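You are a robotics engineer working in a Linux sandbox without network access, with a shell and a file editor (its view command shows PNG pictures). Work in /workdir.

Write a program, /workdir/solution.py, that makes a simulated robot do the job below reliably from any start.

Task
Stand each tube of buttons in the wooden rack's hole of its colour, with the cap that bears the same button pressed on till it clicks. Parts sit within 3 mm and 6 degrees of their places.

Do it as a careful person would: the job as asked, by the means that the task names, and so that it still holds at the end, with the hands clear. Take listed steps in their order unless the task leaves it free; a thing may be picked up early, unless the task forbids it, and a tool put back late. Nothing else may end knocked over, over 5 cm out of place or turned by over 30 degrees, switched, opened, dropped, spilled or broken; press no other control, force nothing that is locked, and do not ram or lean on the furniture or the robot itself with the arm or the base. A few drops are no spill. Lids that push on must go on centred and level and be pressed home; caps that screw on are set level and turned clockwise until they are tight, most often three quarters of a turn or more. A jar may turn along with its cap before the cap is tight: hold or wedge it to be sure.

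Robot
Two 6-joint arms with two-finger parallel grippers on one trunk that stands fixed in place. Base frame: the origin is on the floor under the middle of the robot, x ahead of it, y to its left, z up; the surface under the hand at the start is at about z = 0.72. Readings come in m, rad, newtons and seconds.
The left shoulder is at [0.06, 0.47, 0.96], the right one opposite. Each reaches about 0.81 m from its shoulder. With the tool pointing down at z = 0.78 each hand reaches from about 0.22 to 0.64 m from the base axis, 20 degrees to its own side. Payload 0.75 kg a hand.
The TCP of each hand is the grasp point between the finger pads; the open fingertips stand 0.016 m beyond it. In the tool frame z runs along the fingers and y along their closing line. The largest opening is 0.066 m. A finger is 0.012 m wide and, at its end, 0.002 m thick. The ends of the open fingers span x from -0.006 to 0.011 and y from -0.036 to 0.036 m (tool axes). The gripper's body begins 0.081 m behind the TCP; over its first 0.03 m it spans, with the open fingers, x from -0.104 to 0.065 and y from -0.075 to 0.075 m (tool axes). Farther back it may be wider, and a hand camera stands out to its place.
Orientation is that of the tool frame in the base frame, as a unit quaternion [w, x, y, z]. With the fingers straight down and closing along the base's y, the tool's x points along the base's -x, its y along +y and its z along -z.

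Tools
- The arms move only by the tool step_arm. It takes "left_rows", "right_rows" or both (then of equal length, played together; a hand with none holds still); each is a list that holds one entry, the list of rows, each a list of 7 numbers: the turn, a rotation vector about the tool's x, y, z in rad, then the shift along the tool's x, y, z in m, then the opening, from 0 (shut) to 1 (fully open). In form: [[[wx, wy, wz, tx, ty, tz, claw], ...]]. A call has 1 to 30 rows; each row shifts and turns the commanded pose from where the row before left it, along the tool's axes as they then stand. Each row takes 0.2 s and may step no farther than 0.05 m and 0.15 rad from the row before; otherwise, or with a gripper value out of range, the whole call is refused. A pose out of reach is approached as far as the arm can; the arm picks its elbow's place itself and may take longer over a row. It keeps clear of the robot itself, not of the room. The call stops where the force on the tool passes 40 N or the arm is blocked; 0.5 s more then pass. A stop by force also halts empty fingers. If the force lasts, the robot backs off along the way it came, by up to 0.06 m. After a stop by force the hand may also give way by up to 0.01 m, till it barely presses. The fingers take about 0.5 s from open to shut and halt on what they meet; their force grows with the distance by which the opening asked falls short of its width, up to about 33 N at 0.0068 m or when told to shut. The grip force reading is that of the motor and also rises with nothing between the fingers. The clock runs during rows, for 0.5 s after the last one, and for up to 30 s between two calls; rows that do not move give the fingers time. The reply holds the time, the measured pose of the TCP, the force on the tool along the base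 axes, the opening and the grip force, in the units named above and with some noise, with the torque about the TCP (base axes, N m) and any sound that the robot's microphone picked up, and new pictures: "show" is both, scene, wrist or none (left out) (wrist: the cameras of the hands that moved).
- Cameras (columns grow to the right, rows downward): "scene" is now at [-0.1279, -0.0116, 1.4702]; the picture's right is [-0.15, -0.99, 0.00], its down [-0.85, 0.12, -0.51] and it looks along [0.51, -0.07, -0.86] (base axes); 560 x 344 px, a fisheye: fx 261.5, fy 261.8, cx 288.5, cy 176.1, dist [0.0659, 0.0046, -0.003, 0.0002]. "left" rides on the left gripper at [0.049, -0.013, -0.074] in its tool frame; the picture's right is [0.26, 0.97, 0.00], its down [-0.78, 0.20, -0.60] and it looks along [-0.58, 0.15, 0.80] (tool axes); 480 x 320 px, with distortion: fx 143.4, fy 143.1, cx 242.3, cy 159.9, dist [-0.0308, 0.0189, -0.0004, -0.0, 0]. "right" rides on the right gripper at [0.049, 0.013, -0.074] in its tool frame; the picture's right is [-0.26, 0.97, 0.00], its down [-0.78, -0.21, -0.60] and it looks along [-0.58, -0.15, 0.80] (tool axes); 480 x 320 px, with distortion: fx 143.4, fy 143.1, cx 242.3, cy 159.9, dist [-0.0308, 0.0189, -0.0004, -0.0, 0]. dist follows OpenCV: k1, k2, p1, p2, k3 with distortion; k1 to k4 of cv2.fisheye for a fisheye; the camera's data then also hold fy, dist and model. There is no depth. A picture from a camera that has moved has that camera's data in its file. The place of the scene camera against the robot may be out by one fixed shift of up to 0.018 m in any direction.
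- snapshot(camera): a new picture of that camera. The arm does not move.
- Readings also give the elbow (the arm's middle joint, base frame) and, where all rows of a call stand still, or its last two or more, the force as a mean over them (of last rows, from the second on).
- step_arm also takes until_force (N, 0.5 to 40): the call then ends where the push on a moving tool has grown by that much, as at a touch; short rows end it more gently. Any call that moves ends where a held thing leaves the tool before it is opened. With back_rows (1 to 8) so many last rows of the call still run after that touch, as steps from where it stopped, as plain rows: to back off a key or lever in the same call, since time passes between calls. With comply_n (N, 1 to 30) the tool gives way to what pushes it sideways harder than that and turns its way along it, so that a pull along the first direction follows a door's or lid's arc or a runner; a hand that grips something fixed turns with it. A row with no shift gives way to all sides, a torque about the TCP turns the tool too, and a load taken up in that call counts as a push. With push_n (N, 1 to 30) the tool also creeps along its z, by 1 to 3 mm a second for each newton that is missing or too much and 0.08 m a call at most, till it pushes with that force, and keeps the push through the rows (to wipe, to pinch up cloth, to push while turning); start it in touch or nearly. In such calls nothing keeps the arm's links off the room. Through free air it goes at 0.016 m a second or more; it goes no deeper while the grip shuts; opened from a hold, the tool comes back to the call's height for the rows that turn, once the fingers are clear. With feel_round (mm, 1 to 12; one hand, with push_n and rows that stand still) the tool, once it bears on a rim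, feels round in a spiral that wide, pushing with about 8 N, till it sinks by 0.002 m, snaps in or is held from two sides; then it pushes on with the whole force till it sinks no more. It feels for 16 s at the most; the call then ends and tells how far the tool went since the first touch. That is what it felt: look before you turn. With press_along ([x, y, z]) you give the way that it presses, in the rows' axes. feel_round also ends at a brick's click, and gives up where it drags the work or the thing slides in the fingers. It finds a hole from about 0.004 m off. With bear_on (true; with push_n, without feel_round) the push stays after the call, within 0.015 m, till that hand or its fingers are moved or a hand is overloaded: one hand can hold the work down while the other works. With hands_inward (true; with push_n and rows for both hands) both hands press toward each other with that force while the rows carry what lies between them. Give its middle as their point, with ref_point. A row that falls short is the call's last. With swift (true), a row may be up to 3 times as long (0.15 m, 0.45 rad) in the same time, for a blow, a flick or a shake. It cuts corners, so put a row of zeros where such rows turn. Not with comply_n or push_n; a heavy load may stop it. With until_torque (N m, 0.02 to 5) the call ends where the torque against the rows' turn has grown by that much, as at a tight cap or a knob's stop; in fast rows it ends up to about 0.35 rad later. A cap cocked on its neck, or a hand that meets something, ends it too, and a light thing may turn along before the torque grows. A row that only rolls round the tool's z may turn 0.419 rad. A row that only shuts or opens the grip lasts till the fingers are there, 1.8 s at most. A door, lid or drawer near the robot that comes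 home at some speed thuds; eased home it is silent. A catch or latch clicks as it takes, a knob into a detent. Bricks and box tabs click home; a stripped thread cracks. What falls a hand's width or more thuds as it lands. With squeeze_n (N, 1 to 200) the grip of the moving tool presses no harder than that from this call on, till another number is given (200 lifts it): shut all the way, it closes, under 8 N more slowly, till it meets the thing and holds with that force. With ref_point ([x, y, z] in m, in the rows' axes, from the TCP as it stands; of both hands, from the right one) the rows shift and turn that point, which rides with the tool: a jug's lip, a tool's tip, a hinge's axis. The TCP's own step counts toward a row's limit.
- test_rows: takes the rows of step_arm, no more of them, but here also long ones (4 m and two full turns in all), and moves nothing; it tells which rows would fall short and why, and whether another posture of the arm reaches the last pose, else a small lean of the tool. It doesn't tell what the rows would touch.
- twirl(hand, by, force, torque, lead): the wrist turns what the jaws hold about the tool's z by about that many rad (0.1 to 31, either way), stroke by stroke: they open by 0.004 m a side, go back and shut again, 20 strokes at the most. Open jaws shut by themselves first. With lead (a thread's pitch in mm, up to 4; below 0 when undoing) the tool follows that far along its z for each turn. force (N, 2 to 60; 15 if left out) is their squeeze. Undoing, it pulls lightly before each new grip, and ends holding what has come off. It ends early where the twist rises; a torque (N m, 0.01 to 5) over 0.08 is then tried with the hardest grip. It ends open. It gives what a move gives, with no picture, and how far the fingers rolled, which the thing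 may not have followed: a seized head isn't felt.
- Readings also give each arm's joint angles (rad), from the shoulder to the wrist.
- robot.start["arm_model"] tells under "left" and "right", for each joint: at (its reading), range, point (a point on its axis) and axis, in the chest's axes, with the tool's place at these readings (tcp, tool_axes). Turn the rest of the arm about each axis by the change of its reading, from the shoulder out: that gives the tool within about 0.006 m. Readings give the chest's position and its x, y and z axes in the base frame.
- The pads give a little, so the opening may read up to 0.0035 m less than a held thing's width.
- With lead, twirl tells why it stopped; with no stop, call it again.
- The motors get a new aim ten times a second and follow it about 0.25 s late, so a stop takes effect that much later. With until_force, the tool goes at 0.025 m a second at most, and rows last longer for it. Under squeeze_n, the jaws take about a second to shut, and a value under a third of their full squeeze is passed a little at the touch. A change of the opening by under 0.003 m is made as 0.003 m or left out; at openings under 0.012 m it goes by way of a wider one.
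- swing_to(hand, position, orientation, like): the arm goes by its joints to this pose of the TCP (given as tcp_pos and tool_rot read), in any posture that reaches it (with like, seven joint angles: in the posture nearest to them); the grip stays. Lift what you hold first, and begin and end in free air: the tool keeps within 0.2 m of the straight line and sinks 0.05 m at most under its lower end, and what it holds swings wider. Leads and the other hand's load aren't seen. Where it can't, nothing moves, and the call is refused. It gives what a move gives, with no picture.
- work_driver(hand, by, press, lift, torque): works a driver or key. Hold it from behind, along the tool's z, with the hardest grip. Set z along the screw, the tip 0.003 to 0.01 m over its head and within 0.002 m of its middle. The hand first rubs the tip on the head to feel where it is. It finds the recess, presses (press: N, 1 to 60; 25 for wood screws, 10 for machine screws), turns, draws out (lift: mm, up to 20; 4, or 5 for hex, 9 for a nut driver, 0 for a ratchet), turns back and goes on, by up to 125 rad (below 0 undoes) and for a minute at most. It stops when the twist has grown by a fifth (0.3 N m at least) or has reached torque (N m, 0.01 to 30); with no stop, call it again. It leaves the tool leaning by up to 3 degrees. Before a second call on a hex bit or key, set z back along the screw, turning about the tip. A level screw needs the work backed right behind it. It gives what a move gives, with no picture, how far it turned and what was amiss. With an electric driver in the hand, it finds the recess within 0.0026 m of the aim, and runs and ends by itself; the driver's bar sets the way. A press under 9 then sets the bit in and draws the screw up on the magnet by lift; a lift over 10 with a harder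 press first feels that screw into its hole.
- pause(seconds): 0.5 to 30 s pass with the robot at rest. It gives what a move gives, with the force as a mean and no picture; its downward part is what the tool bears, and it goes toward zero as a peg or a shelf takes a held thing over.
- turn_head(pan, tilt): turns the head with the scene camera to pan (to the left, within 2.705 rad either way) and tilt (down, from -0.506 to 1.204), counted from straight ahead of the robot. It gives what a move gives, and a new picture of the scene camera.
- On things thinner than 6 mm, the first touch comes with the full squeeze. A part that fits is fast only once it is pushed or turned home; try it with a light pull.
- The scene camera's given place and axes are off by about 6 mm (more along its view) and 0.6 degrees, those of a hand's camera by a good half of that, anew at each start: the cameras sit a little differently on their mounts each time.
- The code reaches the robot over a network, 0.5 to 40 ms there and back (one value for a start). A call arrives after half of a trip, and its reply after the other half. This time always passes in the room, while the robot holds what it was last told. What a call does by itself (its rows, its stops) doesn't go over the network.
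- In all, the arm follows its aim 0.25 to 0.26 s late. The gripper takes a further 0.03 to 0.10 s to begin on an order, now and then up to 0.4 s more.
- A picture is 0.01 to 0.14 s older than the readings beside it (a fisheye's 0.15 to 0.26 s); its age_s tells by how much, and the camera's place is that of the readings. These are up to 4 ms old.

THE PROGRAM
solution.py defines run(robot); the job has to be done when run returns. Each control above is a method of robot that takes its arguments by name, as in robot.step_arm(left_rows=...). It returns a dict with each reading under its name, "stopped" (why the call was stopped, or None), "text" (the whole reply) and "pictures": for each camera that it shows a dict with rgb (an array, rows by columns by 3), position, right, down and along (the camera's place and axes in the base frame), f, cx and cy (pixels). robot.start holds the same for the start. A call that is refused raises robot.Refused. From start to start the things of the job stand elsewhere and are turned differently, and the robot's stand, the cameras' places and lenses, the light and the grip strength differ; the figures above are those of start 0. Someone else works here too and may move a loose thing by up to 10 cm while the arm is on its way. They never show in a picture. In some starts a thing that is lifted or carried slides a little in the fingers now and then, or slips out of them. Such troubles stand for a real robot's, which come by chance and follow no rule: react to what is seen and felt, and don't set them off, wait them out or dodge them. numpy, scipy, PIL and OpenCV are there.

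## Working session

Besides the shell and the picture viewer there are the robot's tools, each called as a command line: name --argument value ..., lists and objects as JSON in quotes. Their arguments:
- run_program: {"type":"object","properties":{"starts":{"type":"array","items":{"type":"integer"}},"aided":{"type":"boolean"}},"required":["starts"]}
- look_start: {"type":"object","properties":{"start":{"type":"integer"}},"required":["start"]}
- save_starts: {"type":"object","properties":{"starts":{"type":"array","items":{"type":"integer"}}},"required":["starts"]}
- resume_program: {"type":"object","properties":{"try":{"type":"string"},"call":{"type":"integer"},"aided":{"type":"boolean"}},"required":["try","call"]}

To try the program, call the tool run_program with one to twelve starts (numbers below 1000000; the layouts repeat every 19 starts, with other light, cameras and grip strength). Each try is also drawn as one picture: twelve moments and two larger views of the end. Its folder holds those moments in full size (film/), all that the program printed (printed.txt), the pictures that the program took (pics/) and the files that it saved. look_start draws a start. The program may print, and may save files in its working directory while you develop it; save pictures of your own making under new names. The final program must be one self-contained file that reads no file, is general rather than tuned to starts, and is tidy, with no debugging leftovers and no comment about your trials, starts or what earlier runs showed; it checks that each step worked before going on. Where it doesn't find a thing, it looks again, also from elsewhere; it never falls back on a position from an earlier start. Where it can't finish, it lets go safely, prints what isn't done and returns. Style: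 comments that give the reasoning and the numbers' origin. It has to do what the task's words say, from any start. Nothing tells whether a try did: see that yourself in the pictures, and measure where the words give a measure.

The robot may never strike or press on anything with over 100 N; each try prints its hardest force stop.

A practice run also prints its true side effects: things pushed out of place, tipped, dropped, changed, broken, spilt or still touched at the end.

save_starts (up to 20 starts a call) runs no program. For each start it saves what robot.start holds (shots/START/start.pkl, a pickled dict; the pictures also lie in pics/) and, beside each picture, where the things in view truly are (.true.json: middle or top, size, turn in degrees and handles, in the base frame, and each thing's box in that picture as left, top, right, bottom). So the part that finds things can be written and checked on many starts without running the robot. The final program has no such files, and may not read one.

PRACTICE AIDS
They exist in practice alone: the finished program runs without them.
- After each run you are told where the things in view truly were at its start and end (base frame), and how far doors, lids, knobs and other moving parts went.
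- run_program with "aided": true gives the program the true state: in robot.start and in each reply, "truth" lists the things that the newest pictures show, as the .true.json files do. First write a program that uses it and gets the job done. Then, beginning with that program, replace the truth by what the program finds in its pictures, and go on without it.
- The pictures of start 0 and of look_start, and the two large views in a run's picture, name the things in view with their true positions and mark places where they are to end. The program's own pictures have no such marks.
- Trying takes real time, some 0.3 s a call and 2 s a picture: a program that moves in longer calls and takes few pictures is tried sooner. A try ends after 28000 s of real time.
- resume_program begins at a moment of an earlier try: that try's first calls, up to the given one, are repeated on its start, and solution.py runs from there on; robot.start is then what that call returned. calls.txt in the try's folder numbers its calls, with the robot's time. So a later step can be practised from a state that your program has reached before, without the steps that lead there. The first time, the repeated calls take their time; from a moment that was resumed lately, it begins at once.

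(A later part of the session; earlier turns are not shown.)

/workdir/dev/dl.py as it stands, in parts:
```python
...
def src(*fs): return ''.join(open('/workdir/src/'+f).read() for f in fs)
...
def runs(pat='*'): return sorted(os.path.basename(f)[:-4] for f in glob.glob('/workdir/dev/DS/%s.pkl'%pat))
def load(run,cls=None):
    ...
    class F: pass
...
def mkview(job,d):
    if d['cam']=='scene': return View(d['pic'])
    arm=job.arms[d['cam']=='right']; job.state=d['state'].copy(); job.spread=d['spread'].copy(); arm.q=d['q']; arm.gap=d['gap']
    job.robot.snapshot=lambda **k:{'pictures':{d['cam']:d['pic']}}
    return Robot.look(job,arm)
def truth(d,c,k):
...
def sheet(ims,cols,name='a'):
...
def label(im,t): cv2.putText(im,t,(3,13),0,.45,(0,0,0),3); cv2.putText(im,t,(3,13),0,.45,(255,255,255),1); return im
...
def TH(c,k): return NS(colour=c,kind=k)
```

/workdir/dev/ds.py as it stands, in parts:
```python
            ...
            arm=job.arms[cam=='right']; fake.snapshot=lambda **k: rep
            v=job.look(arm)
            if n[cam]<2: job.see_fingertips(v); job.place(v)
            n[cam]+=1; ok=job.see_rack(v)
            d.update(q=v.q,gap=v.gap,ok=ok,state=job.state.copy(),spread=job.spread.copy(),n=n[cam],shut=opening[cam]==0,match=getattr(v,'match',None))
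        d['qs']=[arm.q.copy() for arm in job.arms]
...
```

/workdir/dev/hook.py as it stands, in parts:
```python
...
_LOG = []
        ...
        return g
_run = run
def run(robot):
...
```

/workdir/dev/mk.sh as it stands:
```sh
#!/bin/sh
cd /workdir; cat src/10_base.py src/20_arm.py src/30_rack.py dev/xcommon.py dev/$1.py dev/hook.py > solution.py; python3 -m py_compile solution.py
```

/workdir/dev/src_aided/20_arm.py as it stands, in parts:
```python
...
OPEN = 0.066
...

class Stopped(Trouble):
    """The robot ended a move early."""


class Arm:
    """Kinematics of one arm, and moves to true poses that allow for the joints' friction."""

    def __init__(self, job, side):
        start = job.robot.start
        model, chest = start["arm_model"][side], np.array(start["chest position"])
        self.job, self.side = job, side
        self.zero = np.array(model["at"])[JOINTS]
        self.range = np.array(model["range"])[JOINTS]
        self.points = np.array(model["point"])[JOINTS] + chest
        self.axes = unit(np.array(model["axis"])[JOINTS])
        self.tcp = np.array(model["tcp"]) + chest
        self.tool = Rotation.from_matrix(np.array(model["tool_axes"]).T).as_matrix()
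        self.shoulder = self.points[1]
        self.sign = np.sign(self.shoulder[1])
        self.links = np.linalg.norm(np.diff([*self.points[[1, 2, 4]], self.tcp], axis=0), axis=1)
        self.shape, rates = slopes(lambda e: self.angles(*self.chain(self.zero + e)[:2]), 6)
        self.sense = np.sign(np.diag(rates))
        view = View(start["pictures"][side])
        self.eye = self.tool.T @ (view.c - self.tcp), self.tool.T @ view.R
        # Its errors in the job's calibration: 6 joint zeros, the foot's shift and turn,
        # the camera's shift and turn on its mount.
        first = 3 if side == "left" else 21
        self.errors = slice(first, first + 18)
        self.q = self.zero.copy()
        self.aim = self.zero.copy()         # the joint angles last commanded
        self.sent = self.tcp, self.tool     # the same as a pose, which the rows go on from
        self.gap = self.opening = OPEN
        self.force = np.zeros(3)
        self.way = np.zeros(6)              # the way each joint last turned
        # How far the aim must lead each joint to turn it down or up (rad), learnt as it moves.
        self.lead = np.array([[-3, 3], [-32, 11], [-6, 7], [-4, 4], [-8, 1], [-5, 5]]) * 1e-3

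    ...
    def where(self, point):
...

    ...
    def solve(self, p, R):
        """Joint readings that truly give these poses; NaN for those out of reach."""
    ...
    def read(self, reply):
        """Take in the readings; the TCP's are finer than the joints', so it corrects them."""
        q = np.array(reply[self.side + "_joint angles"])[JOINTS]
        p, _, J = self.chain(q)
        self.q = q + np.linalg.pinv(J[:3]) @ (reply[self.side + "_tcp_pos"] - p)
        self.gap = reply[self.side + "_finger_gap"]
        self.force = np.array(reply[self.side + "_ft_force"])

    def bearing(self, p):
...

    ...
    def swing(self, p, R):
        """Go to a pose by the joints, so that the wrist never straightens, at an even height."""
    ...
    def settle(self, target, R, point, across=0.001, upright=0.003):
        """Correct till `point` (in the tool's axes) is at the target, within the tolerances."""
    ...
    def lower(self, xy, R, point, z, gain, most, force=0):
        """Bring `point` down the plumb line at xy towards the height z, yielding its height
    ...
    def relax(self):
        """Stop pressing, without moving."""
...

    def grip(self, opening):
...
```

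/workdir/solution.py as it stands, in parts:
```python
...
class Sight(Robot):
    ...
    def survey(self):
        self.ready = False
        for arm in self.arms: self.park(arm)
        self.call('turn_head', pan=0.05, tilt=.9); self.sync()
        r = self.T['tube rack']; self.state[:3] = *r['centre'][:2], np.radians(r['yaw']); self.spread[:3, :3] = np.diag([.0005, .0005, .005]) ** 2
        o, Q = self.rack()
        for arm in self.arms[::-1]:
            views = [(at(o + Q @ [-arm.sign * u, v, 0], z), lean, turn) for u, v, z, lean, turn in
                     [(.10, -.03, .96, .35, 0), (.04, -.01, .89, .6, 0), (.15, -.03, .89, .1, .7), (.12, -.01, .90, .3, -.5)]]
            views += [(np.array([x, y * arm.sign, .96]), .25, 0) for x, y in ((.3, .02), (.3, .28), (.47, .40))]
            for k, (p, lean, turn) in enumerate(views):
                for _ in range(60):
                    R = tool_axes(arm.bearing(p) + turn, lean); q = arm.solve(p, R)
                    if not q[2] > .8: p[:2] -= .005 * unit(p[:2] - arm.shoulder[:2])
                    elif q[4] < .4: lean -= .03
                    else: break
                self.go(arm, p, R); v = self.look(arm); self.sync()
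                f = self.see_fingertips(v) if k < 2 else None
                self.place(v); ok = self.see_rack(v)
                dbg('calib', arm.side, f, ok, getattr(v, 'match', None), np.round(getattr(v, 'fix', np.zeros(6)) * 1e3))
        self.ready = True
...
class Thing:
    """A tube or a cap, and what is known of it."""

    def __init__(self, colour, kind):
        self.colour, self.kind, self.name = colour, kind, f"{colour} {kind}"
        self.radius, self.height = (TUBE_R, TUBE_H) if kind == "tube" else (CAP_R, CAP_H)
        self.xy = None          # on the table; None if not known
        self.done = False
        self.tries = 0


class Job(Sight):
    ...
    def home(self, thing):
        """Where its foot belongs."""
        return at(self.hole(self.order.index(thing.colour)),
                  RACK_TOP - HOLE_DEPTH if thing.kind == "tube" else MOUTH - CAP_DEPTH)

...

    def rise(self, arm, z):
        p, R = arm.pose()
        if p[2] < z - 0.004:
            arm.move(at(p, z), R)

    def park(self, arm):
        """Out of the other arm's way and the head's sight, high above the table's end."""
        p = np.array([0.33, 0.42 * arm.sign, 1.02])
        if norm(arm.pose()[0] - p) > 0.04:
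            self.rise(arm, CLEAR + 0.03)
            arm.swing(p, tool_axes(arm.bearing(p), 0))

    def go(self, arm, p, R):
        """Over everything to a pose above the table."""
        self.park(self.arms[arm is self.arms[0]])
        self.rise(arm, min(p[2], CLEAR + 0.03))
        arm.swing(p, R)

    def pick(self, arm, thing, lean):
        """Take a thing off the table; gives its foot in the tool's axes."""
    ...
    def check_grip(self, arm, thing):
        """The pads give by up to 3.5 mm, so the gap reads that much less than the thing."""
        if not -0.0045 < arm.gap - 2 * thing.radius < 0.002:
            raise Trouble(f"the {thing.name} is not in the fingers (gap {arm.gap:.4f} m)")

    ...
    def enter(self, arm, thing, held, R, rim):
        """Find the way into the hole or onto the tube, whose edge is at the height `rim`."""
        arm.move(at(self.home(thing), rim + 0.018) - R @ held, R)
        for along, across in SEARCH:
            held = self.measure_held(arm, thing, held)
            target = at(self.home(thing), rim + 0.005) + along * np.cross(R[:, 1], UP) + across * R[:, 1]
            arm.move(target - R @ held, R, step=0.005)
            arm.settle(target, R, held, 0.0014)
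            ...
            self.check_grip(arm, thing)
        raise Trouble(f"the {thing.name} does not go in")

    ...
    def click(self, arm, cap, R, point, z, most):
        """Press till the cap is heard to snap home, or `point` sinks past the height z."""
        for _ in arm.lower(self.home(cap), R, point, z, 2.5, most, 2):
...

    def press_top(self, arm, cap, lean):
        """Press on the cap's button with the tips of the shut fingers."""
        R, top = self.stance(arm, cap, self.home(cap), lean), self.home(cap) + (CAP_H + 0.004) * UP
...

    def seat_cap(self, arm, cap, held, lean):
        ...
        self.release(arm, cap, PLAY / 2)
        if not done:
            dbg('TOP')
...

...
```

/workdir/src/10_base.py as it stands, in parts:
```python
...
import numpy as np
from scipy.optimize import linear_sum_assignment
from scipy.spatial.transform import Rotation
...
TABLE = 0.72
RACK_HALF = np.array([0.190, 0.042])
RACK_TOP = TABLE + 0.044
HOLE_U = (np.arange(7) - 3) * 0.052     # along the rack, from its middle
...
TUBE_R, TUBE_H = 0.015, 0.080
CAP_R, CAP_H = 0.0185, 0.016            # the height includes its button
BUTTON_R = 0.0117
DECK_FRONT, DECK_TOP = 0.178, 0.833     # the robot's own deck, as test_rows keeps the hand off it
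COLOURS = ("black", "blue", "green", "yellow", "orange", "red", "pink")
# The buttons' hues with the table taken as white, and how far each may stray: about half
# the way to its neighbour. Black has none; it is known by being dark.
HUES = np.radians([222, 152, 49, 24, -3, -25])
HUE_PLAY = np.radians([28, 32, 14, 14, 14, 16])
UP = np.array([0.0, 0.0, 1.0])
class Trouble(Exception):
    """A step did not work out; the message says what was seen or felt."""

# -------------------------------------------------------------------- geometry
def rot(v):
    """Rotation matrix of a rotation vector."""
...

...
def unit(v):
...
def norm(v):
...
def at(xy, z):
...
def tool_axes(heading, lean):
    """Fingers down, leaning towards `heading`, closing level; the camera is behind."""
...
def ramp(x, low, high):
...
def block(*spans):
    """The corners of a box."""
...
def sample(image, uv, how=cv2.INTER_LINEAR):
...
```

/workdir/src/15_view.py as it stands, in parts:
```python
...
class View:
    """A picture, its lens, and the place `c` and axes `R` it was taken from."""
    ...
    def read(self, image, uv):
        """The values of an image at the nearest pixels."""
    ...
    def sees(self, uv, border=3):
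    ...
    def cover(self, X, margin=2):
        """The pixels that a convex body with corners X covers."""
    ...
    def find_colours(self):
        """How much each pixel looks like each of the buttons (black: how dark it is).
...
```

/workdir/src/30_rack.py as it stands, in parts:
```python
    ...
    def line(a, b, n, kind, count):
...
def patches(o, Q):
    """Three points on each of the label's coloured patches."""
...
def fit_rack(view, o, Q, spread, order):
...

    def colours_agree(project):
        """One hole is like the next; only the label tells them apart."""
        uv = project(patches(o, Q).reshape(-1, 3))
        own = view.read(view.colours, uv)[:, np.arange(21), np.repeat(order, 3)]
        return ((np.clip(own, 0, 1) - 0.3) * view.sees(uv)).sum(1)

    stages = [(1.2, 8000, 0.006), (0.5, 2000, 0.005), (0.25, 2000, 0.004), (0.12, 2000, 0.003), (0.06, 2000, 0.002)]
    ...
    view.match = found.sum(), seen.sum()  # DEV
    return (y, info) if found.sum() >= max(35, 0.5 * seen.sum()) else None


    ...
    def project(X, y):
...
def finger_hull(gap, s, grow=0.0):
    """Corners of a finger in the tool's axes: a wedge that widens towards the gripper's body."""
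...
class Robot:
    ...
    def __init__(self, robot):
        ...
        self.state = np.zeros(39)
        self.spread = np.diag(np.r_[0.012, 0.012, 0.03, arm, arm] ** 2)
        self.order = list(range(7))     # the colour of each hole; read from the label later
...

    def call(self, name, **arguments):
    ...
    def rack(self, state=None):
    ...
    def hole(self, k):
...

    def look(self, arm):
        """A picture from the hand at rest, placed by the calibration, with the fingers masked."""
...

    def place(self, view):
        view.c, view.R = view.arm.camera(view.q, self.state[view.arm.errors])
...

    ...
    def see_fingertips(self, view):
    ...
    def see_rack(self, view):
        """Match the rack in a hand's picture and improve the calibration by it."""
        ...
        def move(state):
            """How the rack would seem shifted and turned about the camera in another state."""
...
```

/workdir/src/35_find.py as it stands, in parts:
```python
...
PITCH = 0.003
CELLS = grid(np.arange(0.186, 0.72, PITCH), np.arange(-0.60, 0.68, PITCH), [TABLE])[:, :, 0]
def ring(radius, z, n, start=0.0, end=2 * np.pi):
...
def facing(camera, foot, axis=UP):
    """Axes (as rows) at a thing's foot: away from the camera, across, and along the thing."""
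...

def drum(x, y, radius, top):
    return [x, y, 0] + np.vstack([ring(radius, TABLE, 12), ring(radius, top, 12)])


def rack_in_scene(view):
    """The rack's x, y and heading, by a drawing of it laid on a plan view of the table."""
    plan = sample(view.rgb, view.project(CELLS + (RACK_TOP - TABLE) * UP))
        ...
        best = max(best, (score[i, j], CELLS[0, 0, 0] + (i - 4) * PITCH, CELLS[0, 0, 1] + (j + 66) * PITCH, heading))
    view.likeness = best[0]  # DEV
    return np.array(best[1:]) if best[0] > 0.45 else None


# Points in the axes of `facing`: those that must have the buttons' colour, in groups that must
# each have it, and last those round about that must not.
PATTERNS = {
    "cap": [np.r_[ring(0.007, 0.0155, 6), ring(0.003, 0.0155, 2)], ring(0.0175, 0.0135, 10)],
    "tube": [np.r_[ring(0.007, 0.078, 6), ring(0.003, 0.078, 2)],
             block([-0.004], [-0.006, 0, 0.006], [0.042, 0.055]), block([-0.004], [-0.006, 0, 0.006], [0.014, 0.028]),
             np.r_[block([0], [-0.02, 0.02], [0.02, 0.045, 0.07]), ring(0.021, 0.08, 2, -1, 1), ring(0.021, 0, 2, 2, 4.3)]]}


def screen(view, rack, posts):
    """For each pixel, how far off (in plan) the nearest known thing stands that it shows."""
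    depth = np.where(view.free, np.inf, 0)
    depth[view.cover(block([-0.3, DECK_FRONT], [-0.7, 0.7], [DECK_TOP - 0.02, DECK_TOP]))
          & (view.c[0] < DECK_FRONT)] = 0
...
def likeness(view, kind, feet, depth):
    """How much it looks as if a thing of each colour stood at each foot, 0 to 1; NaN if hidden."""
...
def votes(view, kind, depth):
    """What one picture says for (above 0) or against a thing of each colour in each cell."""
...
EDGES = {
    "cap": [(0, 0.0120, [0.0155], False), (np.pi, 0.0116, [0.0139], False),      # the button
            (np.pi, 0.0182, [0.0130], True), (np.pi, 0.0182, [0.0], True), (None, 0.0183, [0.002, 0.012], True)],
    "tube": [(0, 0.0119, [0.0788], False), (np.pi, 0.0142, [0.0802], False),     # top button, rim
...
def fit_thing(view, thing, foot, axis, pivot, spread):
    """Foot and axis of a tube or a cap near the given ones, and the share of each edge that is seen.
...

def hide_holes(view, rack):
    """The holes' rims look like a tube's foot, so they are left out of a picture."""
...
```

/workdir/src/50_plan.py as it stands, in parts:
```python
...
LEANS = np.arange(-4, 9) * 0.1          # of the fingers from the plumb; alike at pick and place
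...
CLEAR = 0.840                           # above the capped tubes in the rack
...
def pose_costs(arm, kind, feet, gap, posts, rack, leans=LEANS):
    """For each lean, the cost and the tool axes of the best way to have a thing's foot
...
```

```bash
cd /workdir && python3 - <<'E'
s=open('src/35_find.py').read()
s=s.replace('''    "cap": [(0, 0.0120, [0.0155], False), (np.pi, 0.0116, [0.0139], False),      # the button
            (np.pi, 0.0182, [0.0130], True), (np.pi, 0.0182, [0.0], True), (None, 0.0183, [0.002, 0.012], True)],''','''    "cap": [(0, 0.0121, [0.0156], False), (np.pi, 0.0120, [0.0141], False),      # the button
            (np.pi, 0.0184, [0.0130], True), (np.pi, 0.0184, [0.0], True), (None, 0.0185, [0.002, 0.012], True)],''')
open('src/35_find.py','w').write(s)
E
cat > dev/t6.py <<'E'
exec(open('dev/dl.py').read()); exec(src('35_find.py'))
def peak(m): i=np.unravel_index(m.argmax(),m.shape); return CELLS[i][:2],m[i]
R=[]
for run in runs()[int(sys.argv[1])::2]:
    job,D=load(run); vs=[mkview(job,d) for d in D[:15]]
    v=vs[0]; r=rack_in_scene(v); o,Q=job.rack(); M=Q@rot([0,0,-r[2]]); v.c=o+M@(v.c-at(r,RACK_TOP)); v.R=M@v.R; v.find_colours()
    posts=[[*truth(D[14],c,'tube')[:2],TUBE_R,.8] for c in COLOURS]; dep=[screen(v,(o,Q),posts) for v in vs]
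    S=sum(votes(v,'cap',d) for v,d in zip(vs,dep)); S[(np.abs((CELLS-o)@Q)[...,:2]<RACK_HALF+.012).all(-1)]=-1
    for p in posts: S[np.linalg.norm(CELLS[...,:2]-p[:2],axis=-1)<.03]=-1
    for k,c in enumerate(COLOURS):
        m=S[...,k].copy(); t=truth(D[14],c,'cap')
        for _ in range(4):
            xy,s=peak(m); m[np.linalg.norm(CELLS[...,:2]-xy,axis=-1)<.03]=-1
            if s<.5: break
            f=at(xy,TABLE); cand=[]
            for v,d in zip(vs[1:],dep[1:]):
                uv=v.project(f+ring(.02,.014,12))
                if (v.sees(uv)&(v.read(d,uv)>norm((f-v.c)[:2]))).mean()>.8: cand.append((cv2.contourArea(np.float32(uv)),v))
            cand=sorted(cand,key=lambda a:-a[0])[:3]; sh=[]; rg=[]
            for a,v in cand:
                f1,ax,s1=fit_thing(v,TH(c,'cap'),f,UP,f,np.diag([.004,.004,.001,.003,.003,.003])**2); sh.append(s1)
                uv=v.project(f1+ring(.0152,.013,12)); rg.append((np.median(v.read(v.tint,uv)),np.median(v.read(v.colours[...,0],uv))))
            R.append((run,c,norm(xy-t[:2])<.015,s,xy,[round(a) for a,_ in cand],np.mean(sh,0) if sh else np.zeros(5),np.mean(rg,0) if rg else np.zeros(2)))
pickle.dump(R,open('/tmp/t6_%s.pkl'%sys.argv[1],'wb'))
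E
export OMP_NUM_THREADS=1 OPENBLAS_NUM_THREADS=1; python3 dev/t6.py 0 & python3 dev/t6.py 1; wait; python3 - <<'E'
import pickle,numpy as np
np.set_printoptions(precision=2,suppress=True,linewidth=200)
R=sum([pickle.load(open('/tmp/t6_%d.pkl'%i,'rb')) for i in (0,1)],[])
T=sorted([r for r in R if r[2]],key=lambda r:r[6].sum()); F=sorted([r for r in R if not r[2]],key=lambda r:-r[6].sum())
print(len(T),len(F),np.percentile([r[7] for r in T],[0,10,50,90,100],axis=0).T)
for r in T[:8]+F[:20]: print(r[0][4:],r[1],r[2],'%.1f'%r[3],*r[4:],'%.1f'%r[6].sum())
E
```

```text
69 89 [[ 0.02  0.04  0.06  0.1   0.12]
 [-0.4  -0.21 -0.09  0.09  0.29]]
start7 green True 2.9 [ 0.41 -0.25] [508, 228, 226] [1.   0.74 0.69 0.12 0.38] [0.07 0.05] 2.9
start0 orange True 3.8 [ 0.47 -0.23] [588, 587, 359] [0.91 0.98 0.86 0.   0.21] [ 0.07 -0.12] 2.9
start4 orange True 3.9 [ 0.43 -0.27] [302, 198, 189] [1.   1.   0.74 0.   0.25] [ 0.1  -0.14] 3.0
start3 black True 3.9 [ 0.43 -0.4 ] [333, 257, 193] [1.   1.   0.83 0.   0.27] [ 0.04 -0.1 ] 3.1
start5 pink True 3.4 [ 0.47 -0.25] [672, 366, 276] [0.91 0.95 0.93 0.1  0.23] [ 0.09 -0.13] 3.1
start7 blue True 2.5 [ 0.39 -0.4 ] [457, 238, 147] [0.91 0.98 0.74 0.14 0.35] [0.05 0.09] 3.1
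start4 black True 3.5 [ 0.43 -0.35] [270, 195, 149] [1.   1.   0.81 0.1  0.25] [ 0.04 -0.05] 3.2
start0 black True 4.0 [ 0.49 -0.29] [464, 303, 248] [1.   1.   0.95 0.   0.25] [ 0.03 -0.01] 3.2
start10 orange False 0.8 [0.58 0.52] [218, 187, 156] [0.72 0.29 0.46 0.27 0.71] [0.27 0.18] 2.4
start10 red False 1.0 [0.56 0.52] [255, 218, 186] [0.59 0.33 0.52 0.24 0.54] [0.08 0.21] 2.2
start4 orange False 2.0 [ 0.59 -0.32] [271, 209, 40] [0.5  0.95 0.17 0.24 0.15] [0.03 0.22] 2.0
start10 pink False 0.6 [0.59 0.54] [212, 201, 160] [0.31 0.21 0.33 0.45 0.52] [0.3  0.31] 1.8
start17 yellow False 1.2 [ 0.68 -0.25] [431, 38, 36] [0.17 0.57 0.15 0.48 0.38] [ 0.21 -0.02] 1.7
start17 orange False 1.8 [ 0.63 -0.27] [964, 270, 41] [0.41 0.71 0.17 0.21 0.21] [0.03 0.56] 1.7
start5 orange False 2.5 [ 0.63 -0.27] [710, 279, 44] [0.3  0.69 0.26 0.21 0.19] [0.05 0.54] 1.7
start2 orange False 2.2 [ 0.54 -0.27] [309, 298, 49] [0.41 0.98 0.19 0.07 0.  ] [0.03 0.36] 1.6
start0 orange False 1.5 [ 0.63 -0.27] [740, 288, 45] [0.31 0.67 0.21 0.21 0.23] [0.04 0.37] 1.6
start2 orange False 0.6 [0.66 0.63] [163, 115, 13] [0.24 0.4  0.29 0.24 0.44] [0.22 0.41] 1.6
start5 black False 2.4 [ 0.63 -0.27] [764, 295, 45] [0.31 0.62 0.26 0.21 0.15] [0.05 0.48] 1.6
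start1 yellow False 0.7 [ 0.64 -0.33] [448, 188, 143] [0.24 0.33 0.21 0.4  0.29] [0.2  0.13] 1.5
start11 blue False 4.6 [ 0.47 -0.11] [473, 403, 113] [0.33 0.71 0.24 0.07 0.12] [0.05 0.25] 1.5
start1 black False 3.7 [ 0.64 -0.17] [655, 324, 238] [0.52 0.36 0.07 0.43 0.06] [0.1  0.43] 1.4
start10 black False 3.2 [ 0.54 -0.22] [865, 459, 296] [0.36 0.36 0.12 0.31 0.23] [0.11 0.59] 1.4
start3 blue False 0.5 [ 0.59 -0.5 ] [282, 193, 160] [0.   0.5  0.57 0.02 0.25] [0.15 0.53] 1.3
start4 blue False 3.5 [ 0.57 -0.26] [1043, 783, 328] [0.28 0.62 0.24 0.   0.21] [0.08 0.35] 1.3
start1 blue False 3.3 [ 0.57 -0.26] [961, 566, 358] [0.28 0.52 0.21 0.05 0.27] [0.06 0.41] 1.3
start3 blue False 3.1 [ 0.62 -0.31] [772, 549, 303] [0.3  0.52 0.21 0.02 0.27] [0.07 0.24] 1.3
start3 yellow False 0.6 [ 0.69 -0.4 ] [449, 111, 28] [0.15 0.41 0.26 0.26 0.25] [0.25 0.05] 1.3
```

```bash
cd /workdir && cat > dev/p2.py <<'E'
exec(open('dev/dl.py').read()); exec(src('50_plan.py'))
job,D=load('012_start11'); job.state=D[14]['state']; t=truth(D[14],'green','cap'); foot=at(t,TABLE); print(t,job.rack()[0])
for full in (0,1):
    posts=np.array([[*job.hole(k)[:2],.016,.814] for k in range(7)]) if full else np.zeros((0,4))
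    for arm in job.arms:
        c,R=pose_costs(arm,'cap',[foot,at(foot,CLEAR)],.051,posts,job.rack()); print(full,arm.side,c,[round(float(np.arctan2(-r[1,0],-r[0,0])),1) for r in R[np.isfinite(c)]])
for arm in job.arms:
    print([round(float(arm.solve(foot+.01*UP,tool_axes(arm.bearing(foot),l))[2]),2) for l in LEANS])
E
python3 dev/p2.py
```

```text
[ 0.47 -0.01  0.73] [0.39 0.12 0.76]
0 left [ inf 5.42  inf  inf  inf  inf  inf  inf  inf  inf  inf  inf  inf] [3.1]
0 right [ inf 4.53  inf  inf  inf  inf  inf 3.47  inf  inf  inf  inf  inf] [-3.1, 0.1]
1 left [inf inf inf inf inf inf inf inf inf inf inf inf inf] []
1 right [inf inf inf inf inf inf inf inf inf inf inf inf inf] []
[nan, nan, nan, nan, nan, nan, nan, 0.88, 1.04, 1.17, 1.27, 1.36, nan]
[nan, nan, nan, nan, nan, nan, 0.76, 0.95, 1.1, 1.22, 1.32, 1.41, nan]
```

```bash
cd /workdir && grep -h SEEN runs/01[12]*/dbg.txt | grep -v "was None" | cut -c1-110 | head -20; cat > dev/p3.py <<'E'
exec(open('dev/dl.py').read()); exec(src('50_plan.py'))
for run in sys.argv[1:]:
    job,D=load(run); job.state=D[14]['state']; o,Q=job.rack(); print(run,o)
    posts=np.array([[*job.hole(k)[:2],.0195,.823] for k in range(7)])
    for v in (.16,.13,.1,.08,.04,0,-.04,-.08,-.1):
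        s=''
        for u in np.arange(-.32,.33,.04):
            f=at(o+Q@[u,v,0],TABLE)
            if abs(u)<.225 and abs(v)<.075: s+='  # '; continue
            c=min(pose_costs(a,'cap',[f,at(f,CLEAR)],.051,posts,(o,Q))[0].min() for a in job.arms); s+='%4.1f'%c if c<10 else '  - '
        print('%5.2f'%v,s)
E
export OMP_NUM_THREADS=1 OPENBLAS_NUM_THREADS=1; python3 dev/p3.py 012_start11 > /tmp/a & python3 dev/p3.py 011_start0 > /tmp/b; wait; cat /tmp/a /tmp/b
```

```text
[425] SEEN green cap [0.481, 0.093, 0.728] 0 was [0.395, 0.065]
[199] SEEN pink tube [0.331, 0.036, 0.76] 0 was [0.3307, 0.0348]
[260] SEEN yellow tube [0.344, 0.075, 0.76] 0 was [0.3445, 0.0726]
[492] SEEN blue cap [0.363, -0.042, 0.728] 0 was [0.3636, -0.0435]
[529] SEEN black cap [0.494, -0.359, 0.728] 0 was [0.403, -0.375]
[557] SEEN black cap [0.334, -0.006, 0.728] 0 was [0.3333, -0.0052]
[170] SEEN pink tube [0.358, 0.08, 0.76] 0 was [0.3567, 0.0793]
[457] SEEN black cap [0.353, -0.042, 0.728] 0 was [0.3527, -0.0411]
[527] SEEN green cap [0.399, -0.041, 0.728] 0 was [0.3994, -0.0403]
[611] SEEN blue cap [0.354, -0.038, 0.728] 0 was [0.3532, -0.0389]
[206] SEEN pink tube [0.268, 0.02, 0.76] 0 was [0.2672, 0.0204]
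[109] SEEN orange tube [0.459, -0.03, 0.76] 0 was [0.4589, -0.0316]
[158] SEEN pink tube [0.434, 0.01, 0.76] 0 was [0.4331, 0.0107]
[208] SEEN red tube [0.46, -0.03, 0.76] 0 was [0.4592, -0.0305]
[280] SEEN yellow tube [0.393, 0.056, 0.76] 0 was [0.3913, 0.0568]
[503] SEEN black cap [0.4, -0.047, 0.728] 0 was [0.3997, -0.0476]
[181] SEEN red tube [0.329, 0.036, 0.76] 0 was [0.3295, 0.0353]
[238] SEEN pink tube [0.333, 0.033, 0.76] 0 was [0.3316, 0.0328]
[289] SEEN yellow tube [0.371, 0.033, 0.76] 0 was [0.3713, 0.0314]
[484] SEEN black cap [0.342, -0.046, 0.728] 0 was [0.3414, -0.0451]
012_start11 [0.39 0.12 0.76]
 0.16  0.0 0.0 0.0 0.0 0.0 0.0 0.0 0.0 0.1 0.1 0.2 0.7 0.3 0.1 0.0 0.0 0.0
 0.13  0.0 0.0 0.0 0.0 0.1 0.1 0.1 0.1 0.1 0.2 0.4 0.7 0.2 0.0 0.0 0.0 0.0
 0.10  0.0 0.0 0.1 0.1 0.2 0.2 0.2 0.3 0.5 0.7 0.6  -  0.4 0.1 0.0 0.0 0.0
 0.08  0.1 0.1 0.1 0.3 0.4 0.4 0.6 0.7 0.8 1.2 2.1  -  3.4 0.6 0.0 0.0 0.0
 0.04  0.1 0.1 0.4  #   #   #   #   #   #   #   #   #   #   #  0.1 0.0 0.0
 0.00  0.2 0.2 0.4  #   #   #   #   #   #   #   #   #   #   #  0.1 0.1 0.0
-0.04  0.2 0.2 0.5  #   #   #   #   #   #   #   #   #   #   #  0.1 0.1 0.1
-0.08  0.3 0.3 0.3 1.1 1.1 0.8 0.5 0.3 0.3 0.2 0.1 0.1 0.1 0.1 0.2 0.1 0.1
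-0.10  0.3 0.3 0.4 0.4 0.4 0.2 0.2 0.3 0.1 0.0 0.0 0.1 0.0 0.0 0.0 0.1 0.1
011_start0 [0.55 0.03 0.76]
 0.16  0.5 0.6 0.9  -   -   -   -   -   -   -   -   -   -   -  0.8 0.5 0.4
 0.13  0.1 0.2 0.4 0.6  -   -   -   -   -   -   -   -   -  0.6 0.4 0.2 0.1
 0.10  0.0 0.1 0.1 0.7  -   -   -   -   -   -   -   -   -  0.7 0.1 0.0 0.0
 0.08  0.0 0.0 0.0  -   -   -   -   -   -   -   -   -   -  2.3 0.1 0.0 0.0
 0.04  0.0 0.0 0.1  #   #   #   #   #   #   #   #   #   #   #  0.1 0.0 0.0
 0.00  0.0 0.0 0.1  #   #   #   #   #   #   #   #   #   #   #  0.0 0.0 0.0
-0.04  0.0 0.0 0.0  #   #   #   #   #   #   #   #   #   #   #  0.0 0.0 0.0
-0.08  0.0 0.1 0.1 0.1 0.1 0.1 0.0 0.0 0.0 0.1 0.1 0.0 0.1 0.0 0.1 0.0 0.0
-0.10  0.1 0.0 0.0 0.1 0.0 0.1 0.0 0.0 0.0 0.0 0.0 0.0 0.0 0.0 0.0 0.0 0.1
```

```bash
cd /workdir && cat >> src/35_find.py <<'E'


class Clutter:
    """The other things on the table: cubes that lie before something coloured or before an
    edge in most of the pictures that show them. Shadows are soft and do not count."""
    SIZE = 2 * PITCH

    def __init__(self, views, depths):
        cubes = CELLS[::2, ::2, None] + (np.arange(10)[:, None] + 0.5) * self.SIZE * UP
        seen, taken = np.zeros((2,) + cubes.shape[:3])
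        for view, depth in zip(views, depths):
            light = np.log(cv2.GaussianBlur(view.rgb.mean(2), (0, 0), 0.8) + 10)
            marked = (cv2.morphologyEx(light, cv2.MORPH_GRADIENT, np.ones((3, 3))) > 0.17) | (view.tint > 0.2)
            uv = view.project(cubes)
            weight = view.sees(uv) * (view.read(cv2.erode(np.float32(depth), np.ones((5, 5))), uv) > 9)
            weight = weight * ramp(np.linalg.norm(cubes - view.c, axis=-1), 0.5, 0.3)
            seen += weight
            taken += weight * view.read(marked, uv)
        self.full = np.logical_and.accumulate(maximum_filter(taken > 0.65 * seen + 0.4, (3, 3, 1)), 2) & (taken > 0.65 * seen + 0.4)
        padded = np.pad(self.full, ((0, 0), (0, 0), (0, 4)))
        self.room = np.float32(distance_transform_edt(~padded) - 0.5) * self.SIZE if self.full.any() else padded + 1.0

    def distance(self, X):
        k = np.clip((X - CELLS[0, 0]) / self.SIZE + [0.5, 0.5, 0], 0, np.array(self.room.shape) - 1).astype(int)
        return self.room[k[..., 0], k[..., 1], k[..., 2]]
E
sed -i 's/^from scipy.optimize/from scipy.ndimage import distance_transform_edt, maximum_filter\nfrom scipy.optimize/' src/10_base.py
cat > dev/t7.py <<'E'
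exec(open('dev/dl.py').read()); exec(src('35_find.py'))
ims=[]
for run in runs()[:8]:
    job,D=load(run); vs=[mkview(job,d) for d in D[1:15]]; o,Q=job.rack()
    posts=[[*truth(D[14],c,k)[:2],r+.003,h] for c in COLOURS for k,r,h in (('tube',TUBE_R,.803),('cap',CAP_R,.738))]; t0=time.time()
    C=Clutter(vs,[screen(v,(o,Q),posts) for v in vs]); h=(C.full*(np.arange(10)+1)).max(2)
    v=mkview(job,D[0]); r=rack_in_scene(v); M=Q@rot([0,0,-r[2]]); v.c=o+M@(v.c-at(r,RACK_TOP)); v.R=M@v.R
    im=np.uint8(sample(v.rgb,v.project(CELLS))[:,:,::-1]*.7); H=np.kron(h,np.ones((2,2)))[:im.shape[0],:im.shape[1]]
    im[H>0]=cv2.applyColorMap(np.uint8(H*25),cv2.COLORMAP_JET)[H>0]
    ims.append(label(cv2.resize(im[::-1,::-1],None,fx=2,fy=2,interpolation=0),run))
sheet(ims,2)
E
python3 dev/t7.py
```

```text
(no output)
```

View /workdir/view/a.png

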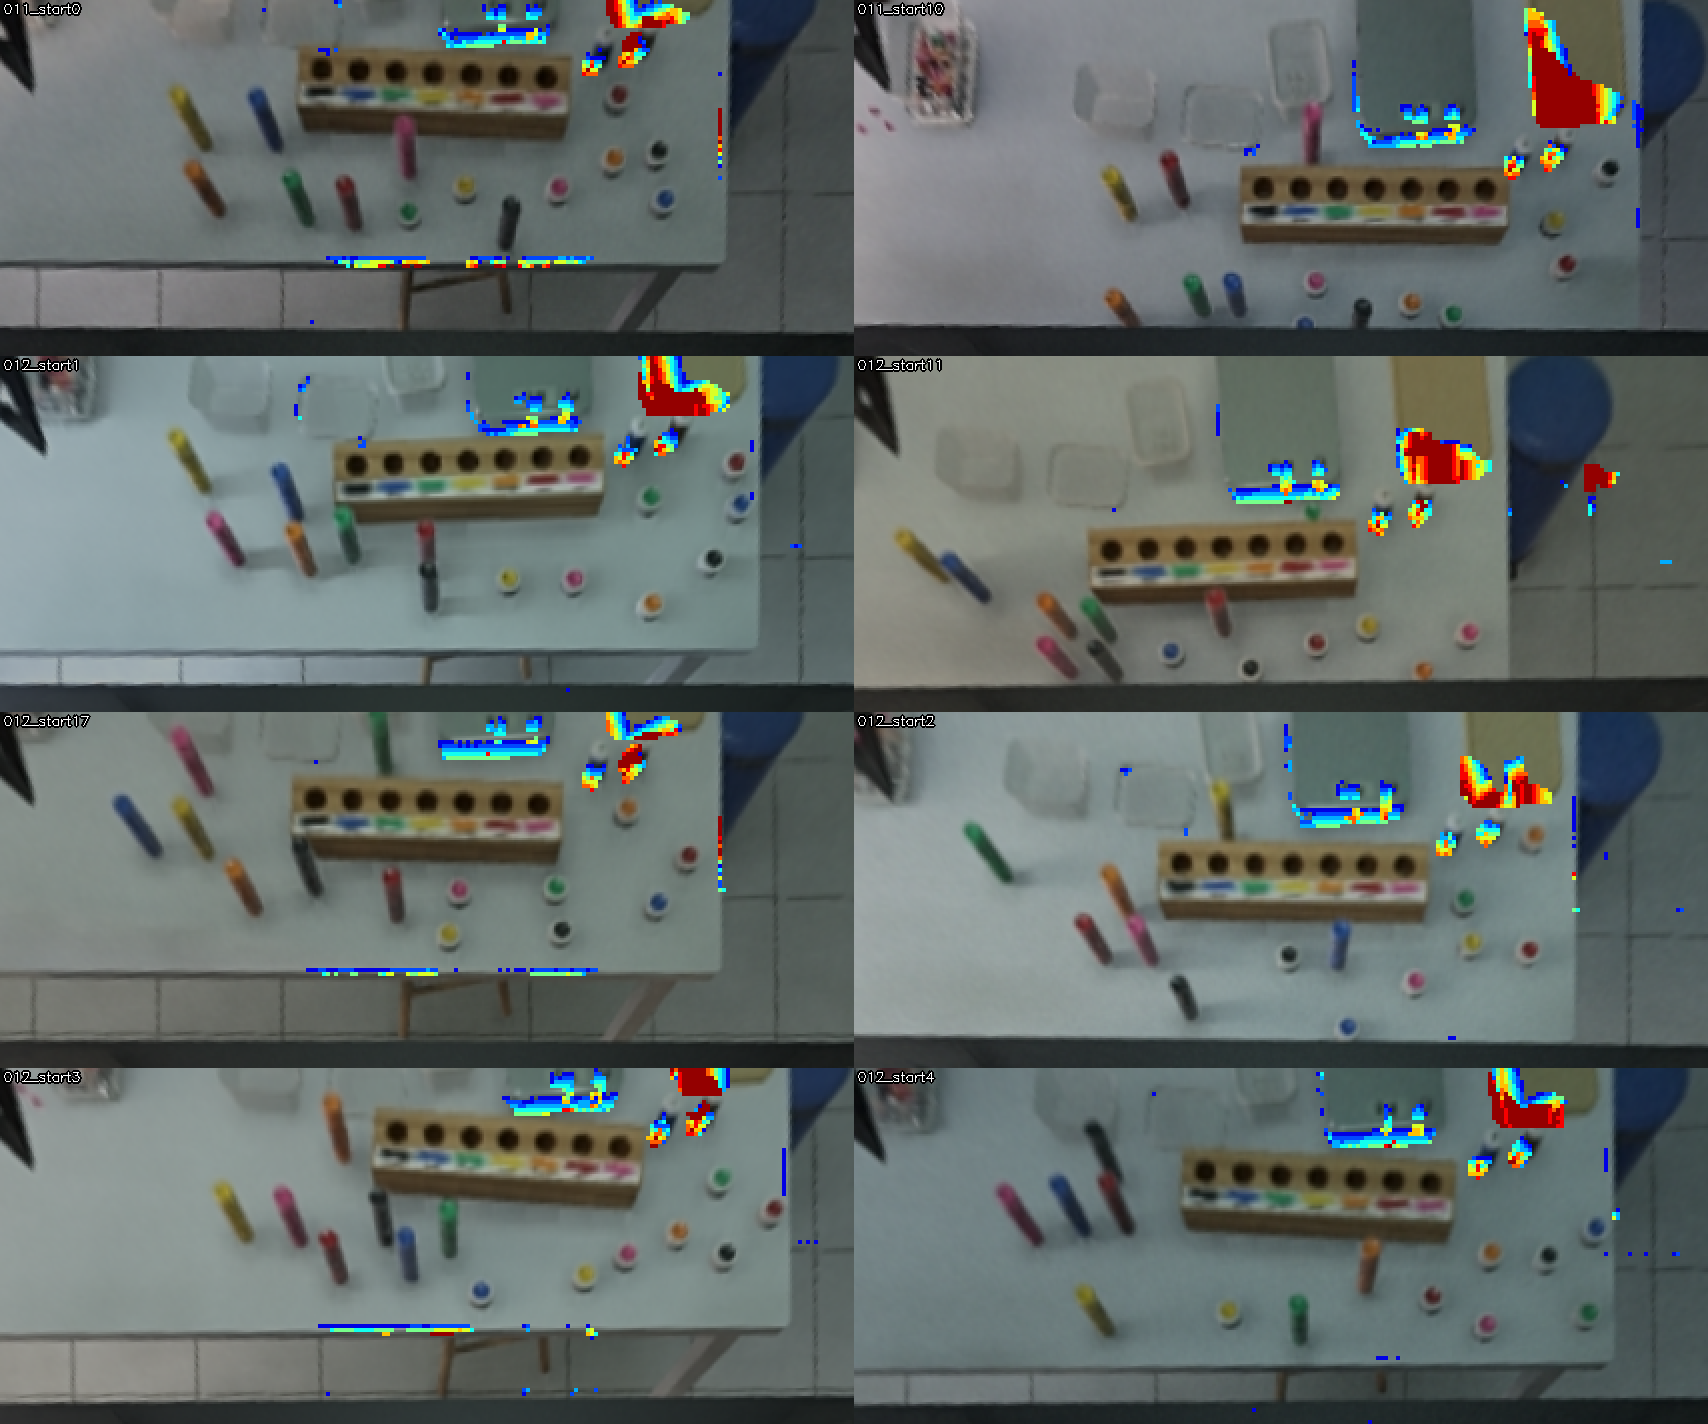

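```bash
cd /workdir && python3 - <<'E'
s=open('src/35_find.py').read()
s=s.replace('''def drum(x, y, radius, top):
    return [x, y, 0] + np.vstack([ring(radius, TABLE, 12), ring(radius, top, 12)])
''','''def drum(x, y, radius, top, bottom=TABLE):
    return [x, y, 0] + np.vstack([ring(radius, bottom, 12), ring(radius, top, 12)])
''')
s=s.replace('''        self.full = np.logical_and.accumulate(maximum_filter(taken > 0.65 * seen + 0.4, (3, 3, 1)), 2) & (taken > 0.65 * seen + 0.4)
        padded = np.pad(self.full, ((0, 0), (0, 0), (0, 4)))
        self.room = np.float32(distance_transform_edt(~padded) - 0.5) * self.SIZE if self.full.any() else padded + 1.0
''','''        full = taken > 0.65 * seen + 0.4
        full &= np.logical_and.accumulate(maximum_filter(full, (3, 3, 1)), 2)     # nothing floats
        full = np.pad(full, ((0, 0), (0, 0), (0, 4)))
        self.room = (distance_transform_edt(~full) - 0.5) * self.SIZE if full.any() else np.ones(full.shape)
''')
open('src/35_find.py','w').write(s)

s=open('src/30_rack.py').read()
a=s.index('    def look(self, arm):'); b=s.index('    def place(')
s=s[:a]+'''    def snapshot(self, arm):
        """A picture from the hand at rest, placed by the calibration, with the fingers masked."""
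        view = View(self.call("snapshot", camera=arm.side)["pictures"][arm.side])
        view.arm, view.q = arm, arm.q.copy()
        self.place(view)
        for s in (-1, 1):
            view.free &= ~view.cover(view.tcp + finger_hull(arm.gap, s, 0.0008) @ view.tool.T)
        view.find_colours()
        return view

'''+s[b:]
s=s.replace('''    def colours_agree(project):
        """One hole is like the next; only the label tells them apart."""
        uv = project(patches(o, Q).reshape(-1, 3))
        own = view.read(view.colours, uv)[:, np.arange(21), np.repeat(order, 3)]
        return ((np.clip(own, 0, 1) - 0.3) * view.sees(uv)).sum(1)
''','''    def colours_agree(project):
        """One hole is like the next; only the label tells them apart."""
        uv = project(patches(o, Q).reshape(-1, 3))
        own = view.read(view.colours, uv)[..., np.arange(21), np.repeat(order, 3)]
        return ((np.clip(own, 0, 1) - 0.3) * view.sees(uv)).sum(-1)
''')
s=s.replace('''    return (y, info) if found.sum() >= max(35, 0.5 * seen.sum()) else None
''','''    agree = colours_agree(lambda X: view.project(view.c + y[:3] + (X - view.c) @ rot(y[3:]).T))
    return (y, info) if found.sum() >= max(35, 0.5 * seen.sum()) and agree > -1 else None
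''')
s=s.replace("0.012, 0.012, 0.03, arm","0.018, 0.018, 0.03, arm")
s=s.replace('''    def place(self, view):''','''    def rise(self, arm, z):
        p, R = arm.pose()
        if p[2] < z - 0.004:
            arm.move(at(p, z), R)

    def park(self, arm):
        """Out of the other arm's way and the head's sight, high above the table's end."""
        p = np.array([0.33, 0.42 * arm.sign, 1.02])
        if norm(arm.pose()[0] - p) > 0.04:
            self.rise(arm, CLEAR + 0.03)
            arm.swing(p, tool_axes(arm.bearing(p), 0))

    def go(self, arm, p, R):
        """Over everything to a pose above the table."""
        self.park(self.arms[arm is self.arms[0]])
        self.rise(arm, min(p[2], CLEAR + 0.03))
        arm.swing(p, R)

    def place(self, view):''')
open('src/30_rack.py','w').write(s)

s=open('src/10_base.py').read()
s=s.replace('''BUTTON_R = 0.0117
''','''BUTTON_R = 0.0117
HOLE_DEPTH = 0.030
MOUTH = RACK_TOP - HOLE_DEPTH + TUBE_H  # the top of a tube in the rack
CAP_DEPTH = 0.010                       # how far a cap goes over its tube
CLEAR = MOUTH + 0.026                   # things are carried this high, over the capped tubes
''')
open('src/10_base.py','w').write(s)

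s=open('src/20_arm.py').read()
s=s.replace('''        self.force = np.zeros(3)
''','''        self.force, self.elbow = np.zeros(3), np.array(start[side + "_elbow"])
''').replace('''        self.force = np.array(reply[self.side + "_ft_force"])
''','''        self.force, self.elbow = np.array(reply[self.side + "_ft_force"]), np.array(reply[self.side + "_elbow"])
''')
open('src/20_arm.py','w').write(s)
E
cat > src/40_see.py <<'E'


# ------------------------------------------------------- keeping track of things
# Hand poses for the calibration: along and across the rack, height, lean, turn. They differ
# in every joint, so that each joint's error shows.
CALIBRATION = ((0.10, -0.03, 0.96, 0.35, 0), (0.04, -0.01, 0.89, 0.6, 0),
               (0.15, -0.03, 0.89, 0.1, 0.7), (0.12, -0.01, 0.90, 0.3, -0.5))
# Hand poses over the left half of the table (x, y, turn), mirrored for the right. The first three
# cover it between them; the others show it from other sides, for what is still missing.
LOOKOUTS = ((0.30, 0.02, 0), (0.30, 0.28, 0), (0.47, 0.40, 0),
            (0.30, 0.55, 0), (0.48, 0.15, 0.7), (0.30, 0.20, -0.8), (0.55, 0.30, -0.8))


class Thing:
    """A tube or a cap, and what is known of it."""

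    def __init__(self, colour, kind):
        self.colour, self.kind, self.name = colour, kind, f"{colour} {kind}"
        self.radius, self.height = (TUBE_R, TUBE_H) if kind == "tube" else (CAP_R, CAP_H)
        self.xy = None          # where it stands on the table; None if it does not, or is lost
        self.done = False
        self.missed = []        # places where it seemed to be and, from close by, was not
        self.failed = []        # the arm and the lean of each try that failed
        self.carries = 0


class Hold:
    """A thing in a hand: its foot in the tool's axes, and the lean at which it is upright."""

    def __init__(self, arm, thing, foot, lean):
        self.arm, self.thing, self.foot, self.lean = arm, thing, foot, lean

    def pose(self):
        """Its foot and its axis in the room."""
        p, R = self.arm.pose()
        return p + R @ self.foot, R @ tool_axes(0, self.lean).T @ UP


def match(shares):
    """How well an outline fits, 0 to 1. The edges of the button on top count double."""
    return (shares.sum() + shares[:2].sum()) / (len(shares) + 2)


class Sight(Robot):
    """Finds the rack, the tubes and the caps, and follows them."""

    def __init__(self, robot):
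        super().__init__(robot)
        self.things = [Thing(colour, kind) for kind in ("tube", "cap") for colour in COLOURS]
        self.hold = self.clutter = None
        self.head_error = np.zeros(3), np.zeros(3), np.eye(3)

    def home(self, thing):
        """Where its foot belongs."""
        return at(self.hole(self.order.index(COLOURS.index(thing.colour))),
                  RACK_TOP - HOLE_DEPTH if thing.kind == "tube" else MOUTH - CAP_DEPTH)

    def posts(self, but=None, full=False):
        """What stands on the table or in the rack (or will, when it is `full`): x, y, radius, top."""
        posts = []
        for thing in self.things:
            if (thing.done or full) and not (but and thing.colour == but.colour and (thing is but or but.kind == "cap")):
                posts.append([*self.home(thing)[:2], thing.radius + 0.001, self.home(thing)[2] + thing.height + 0.002])
            if thing.xy is not None and thing is not but:
                posts.append([*thing.xy, thing.radius, TABLE + thing.height + 0.002])
        return np.array(posts).reshape(-1, 4)

    def look(self, arm, view=None):
        """A picture from the hand. If it shows the rack, that keeps the calibration true."""
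        view = view or self.snapshot(arm)
        free = view.free.copy()
        for post in self.posts():
            if post[3] > RACK_TOP:
                view.free &= ~view.cover(drum(*post, RACK_TOP))
        if self.hold:
            (foot, axis), thing = self.hold.pose(), self.hold.thing
            view.free &= ~view.cover(foot + drum(0, 0, thing.radius, thing.height, 0) @ facing(view.c, foot, axis))
        self.spread[:3, :3] += np.diag([0.0001, 0.0001, 0.0003]) ** 2       # the rack is loose
        view.shows_rack = self.see_rack(view)
        view.free = free
        return view

    def view_from(self, arm, p, lean, turn):
        """Go to look from about this pose; nearer or more upright where the arm would strain."""
        p = np.array(p)
        for _ in range(80):
            R = tool_axes(arm.bearing(p) + turn, lean)
            q = arm.solve(p, R)
            if not q[2] > 0.8:
                p[:2] -= 0.005 * unit(p[:2] - arm.shoulder[:2]) * np.sign(norm((p - arm.shoulder)[:2]) - 0.3)
            elif q[4] < 0.4:
                lean -= 0.03
            else:
                break
        arm.opening = OPEN
        self.go(arm, p, R)
        return self.snapshot(arm)

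    def lookout(self, arm, x, y, turn):
        return self.look(arm, self.view_from(arm, [x, y * arm.sign, 0.96], 0.25, turn))

    def head_view(self, pan=0.05):
        """A picture of the whole table, with the arms parked and masked."""
        for arm in self.arms:
            self.park(arm)
        view = View(self.call("turn_head", pan=pan, tilt=0.9)["pictures"]["scene"])
        for arm in self.arms:
            p, R = arm.pose()
            cube = block(*[[-0.04, 0.04]] * 3)
            for X in (p + block([-0.104, 0.065], [-0.075, 0.075], [-0.2, -0.081]) @ R.T,
                      np.r_[p - arm.links[2] * R[:, 2] + cube, arm.elbow + cube],
                      *(p + finger_hull(arm.gap, s, 0.015) @ R.T for s in (-1, 1))):
                view.free &= ~view.cover(X)
        view.find_colours()
        return view

    def align(self, view):
        """Take the head camera's error out of its picture."""
        seen, true, turn = self.head_error
        view.c, view.R = true + turn @ (view.c - seen), turn @ view.R
        return view

    def find_rack(self):
        """Find the rack and read its label from the head, then calibrate both arms against it."""
        for pan in (0.05, 0.25, -0.15):
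            head = self.head_view(pan)
            found = rack_in_scene(head)
            if found is not None:
                break
        else:
            raise Trouble("the rack is not in sight")
        self.state[:3], self.order = found
        self.spread[:3], self.spread[:, :3] = 0, 0
        self.spread[:3, :3] = np.diag([0.018, 0.018, 0.03]) ** 2        # the head camera's error
        (o, Q), views = self.rack(), []
        for arm in self.arms[::-1]:
            matches = 0
            for k, (u, v, z, lean, turn) in enumerate(CALIBRATION * 2):
                view = self.view_from(arm, at(o + Q @ [-arm.sign * u, v, 0], z + 0.02 * (k // 4)), lean, turn)
                if k < 2:
                    self.see_fingertips(view)
                views.append(self.look(arm, view))
                matches += view.shows_rack
                dbg('calib', arm.side, view.shows_rack, getattr(view, 'match', None), np.round(getattr(view, 'fix', np.zeros(6)) * 1e3))
                if matches == 4:
                    break
            if matches < 2:
                raise Trouble(f"the {arm.side} hand's camera does not find the rack")
            views += [self.lookout(arm, *pose) for pose in LOOKOUTS[:3]]
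        for view in views:
            self.place(view)
        self.head_error = o, self.rack()[0], self.rack()[1] @ Q.T
        return self.align(head), views

    def survey(self):
        """Find the rack, everything that is not yet in it, and the clutter round about."""
        head, views = self.find_rack()
        loose = [thing for thing in self.things if not thing.done]
        for thing in loose:
            thing.xy = None
        self.locate(loose, views + [head])
        posts = self.posts() + [0, 0, 0.003, 0]
        self.clutter = Clutter(views, [screen(view, self.rack(), posts) for view in views])
        self.search(loose, views + [head], self.more_lookouts(LOOKOUTS[3:]))

    def more_lookouts(self, poses):
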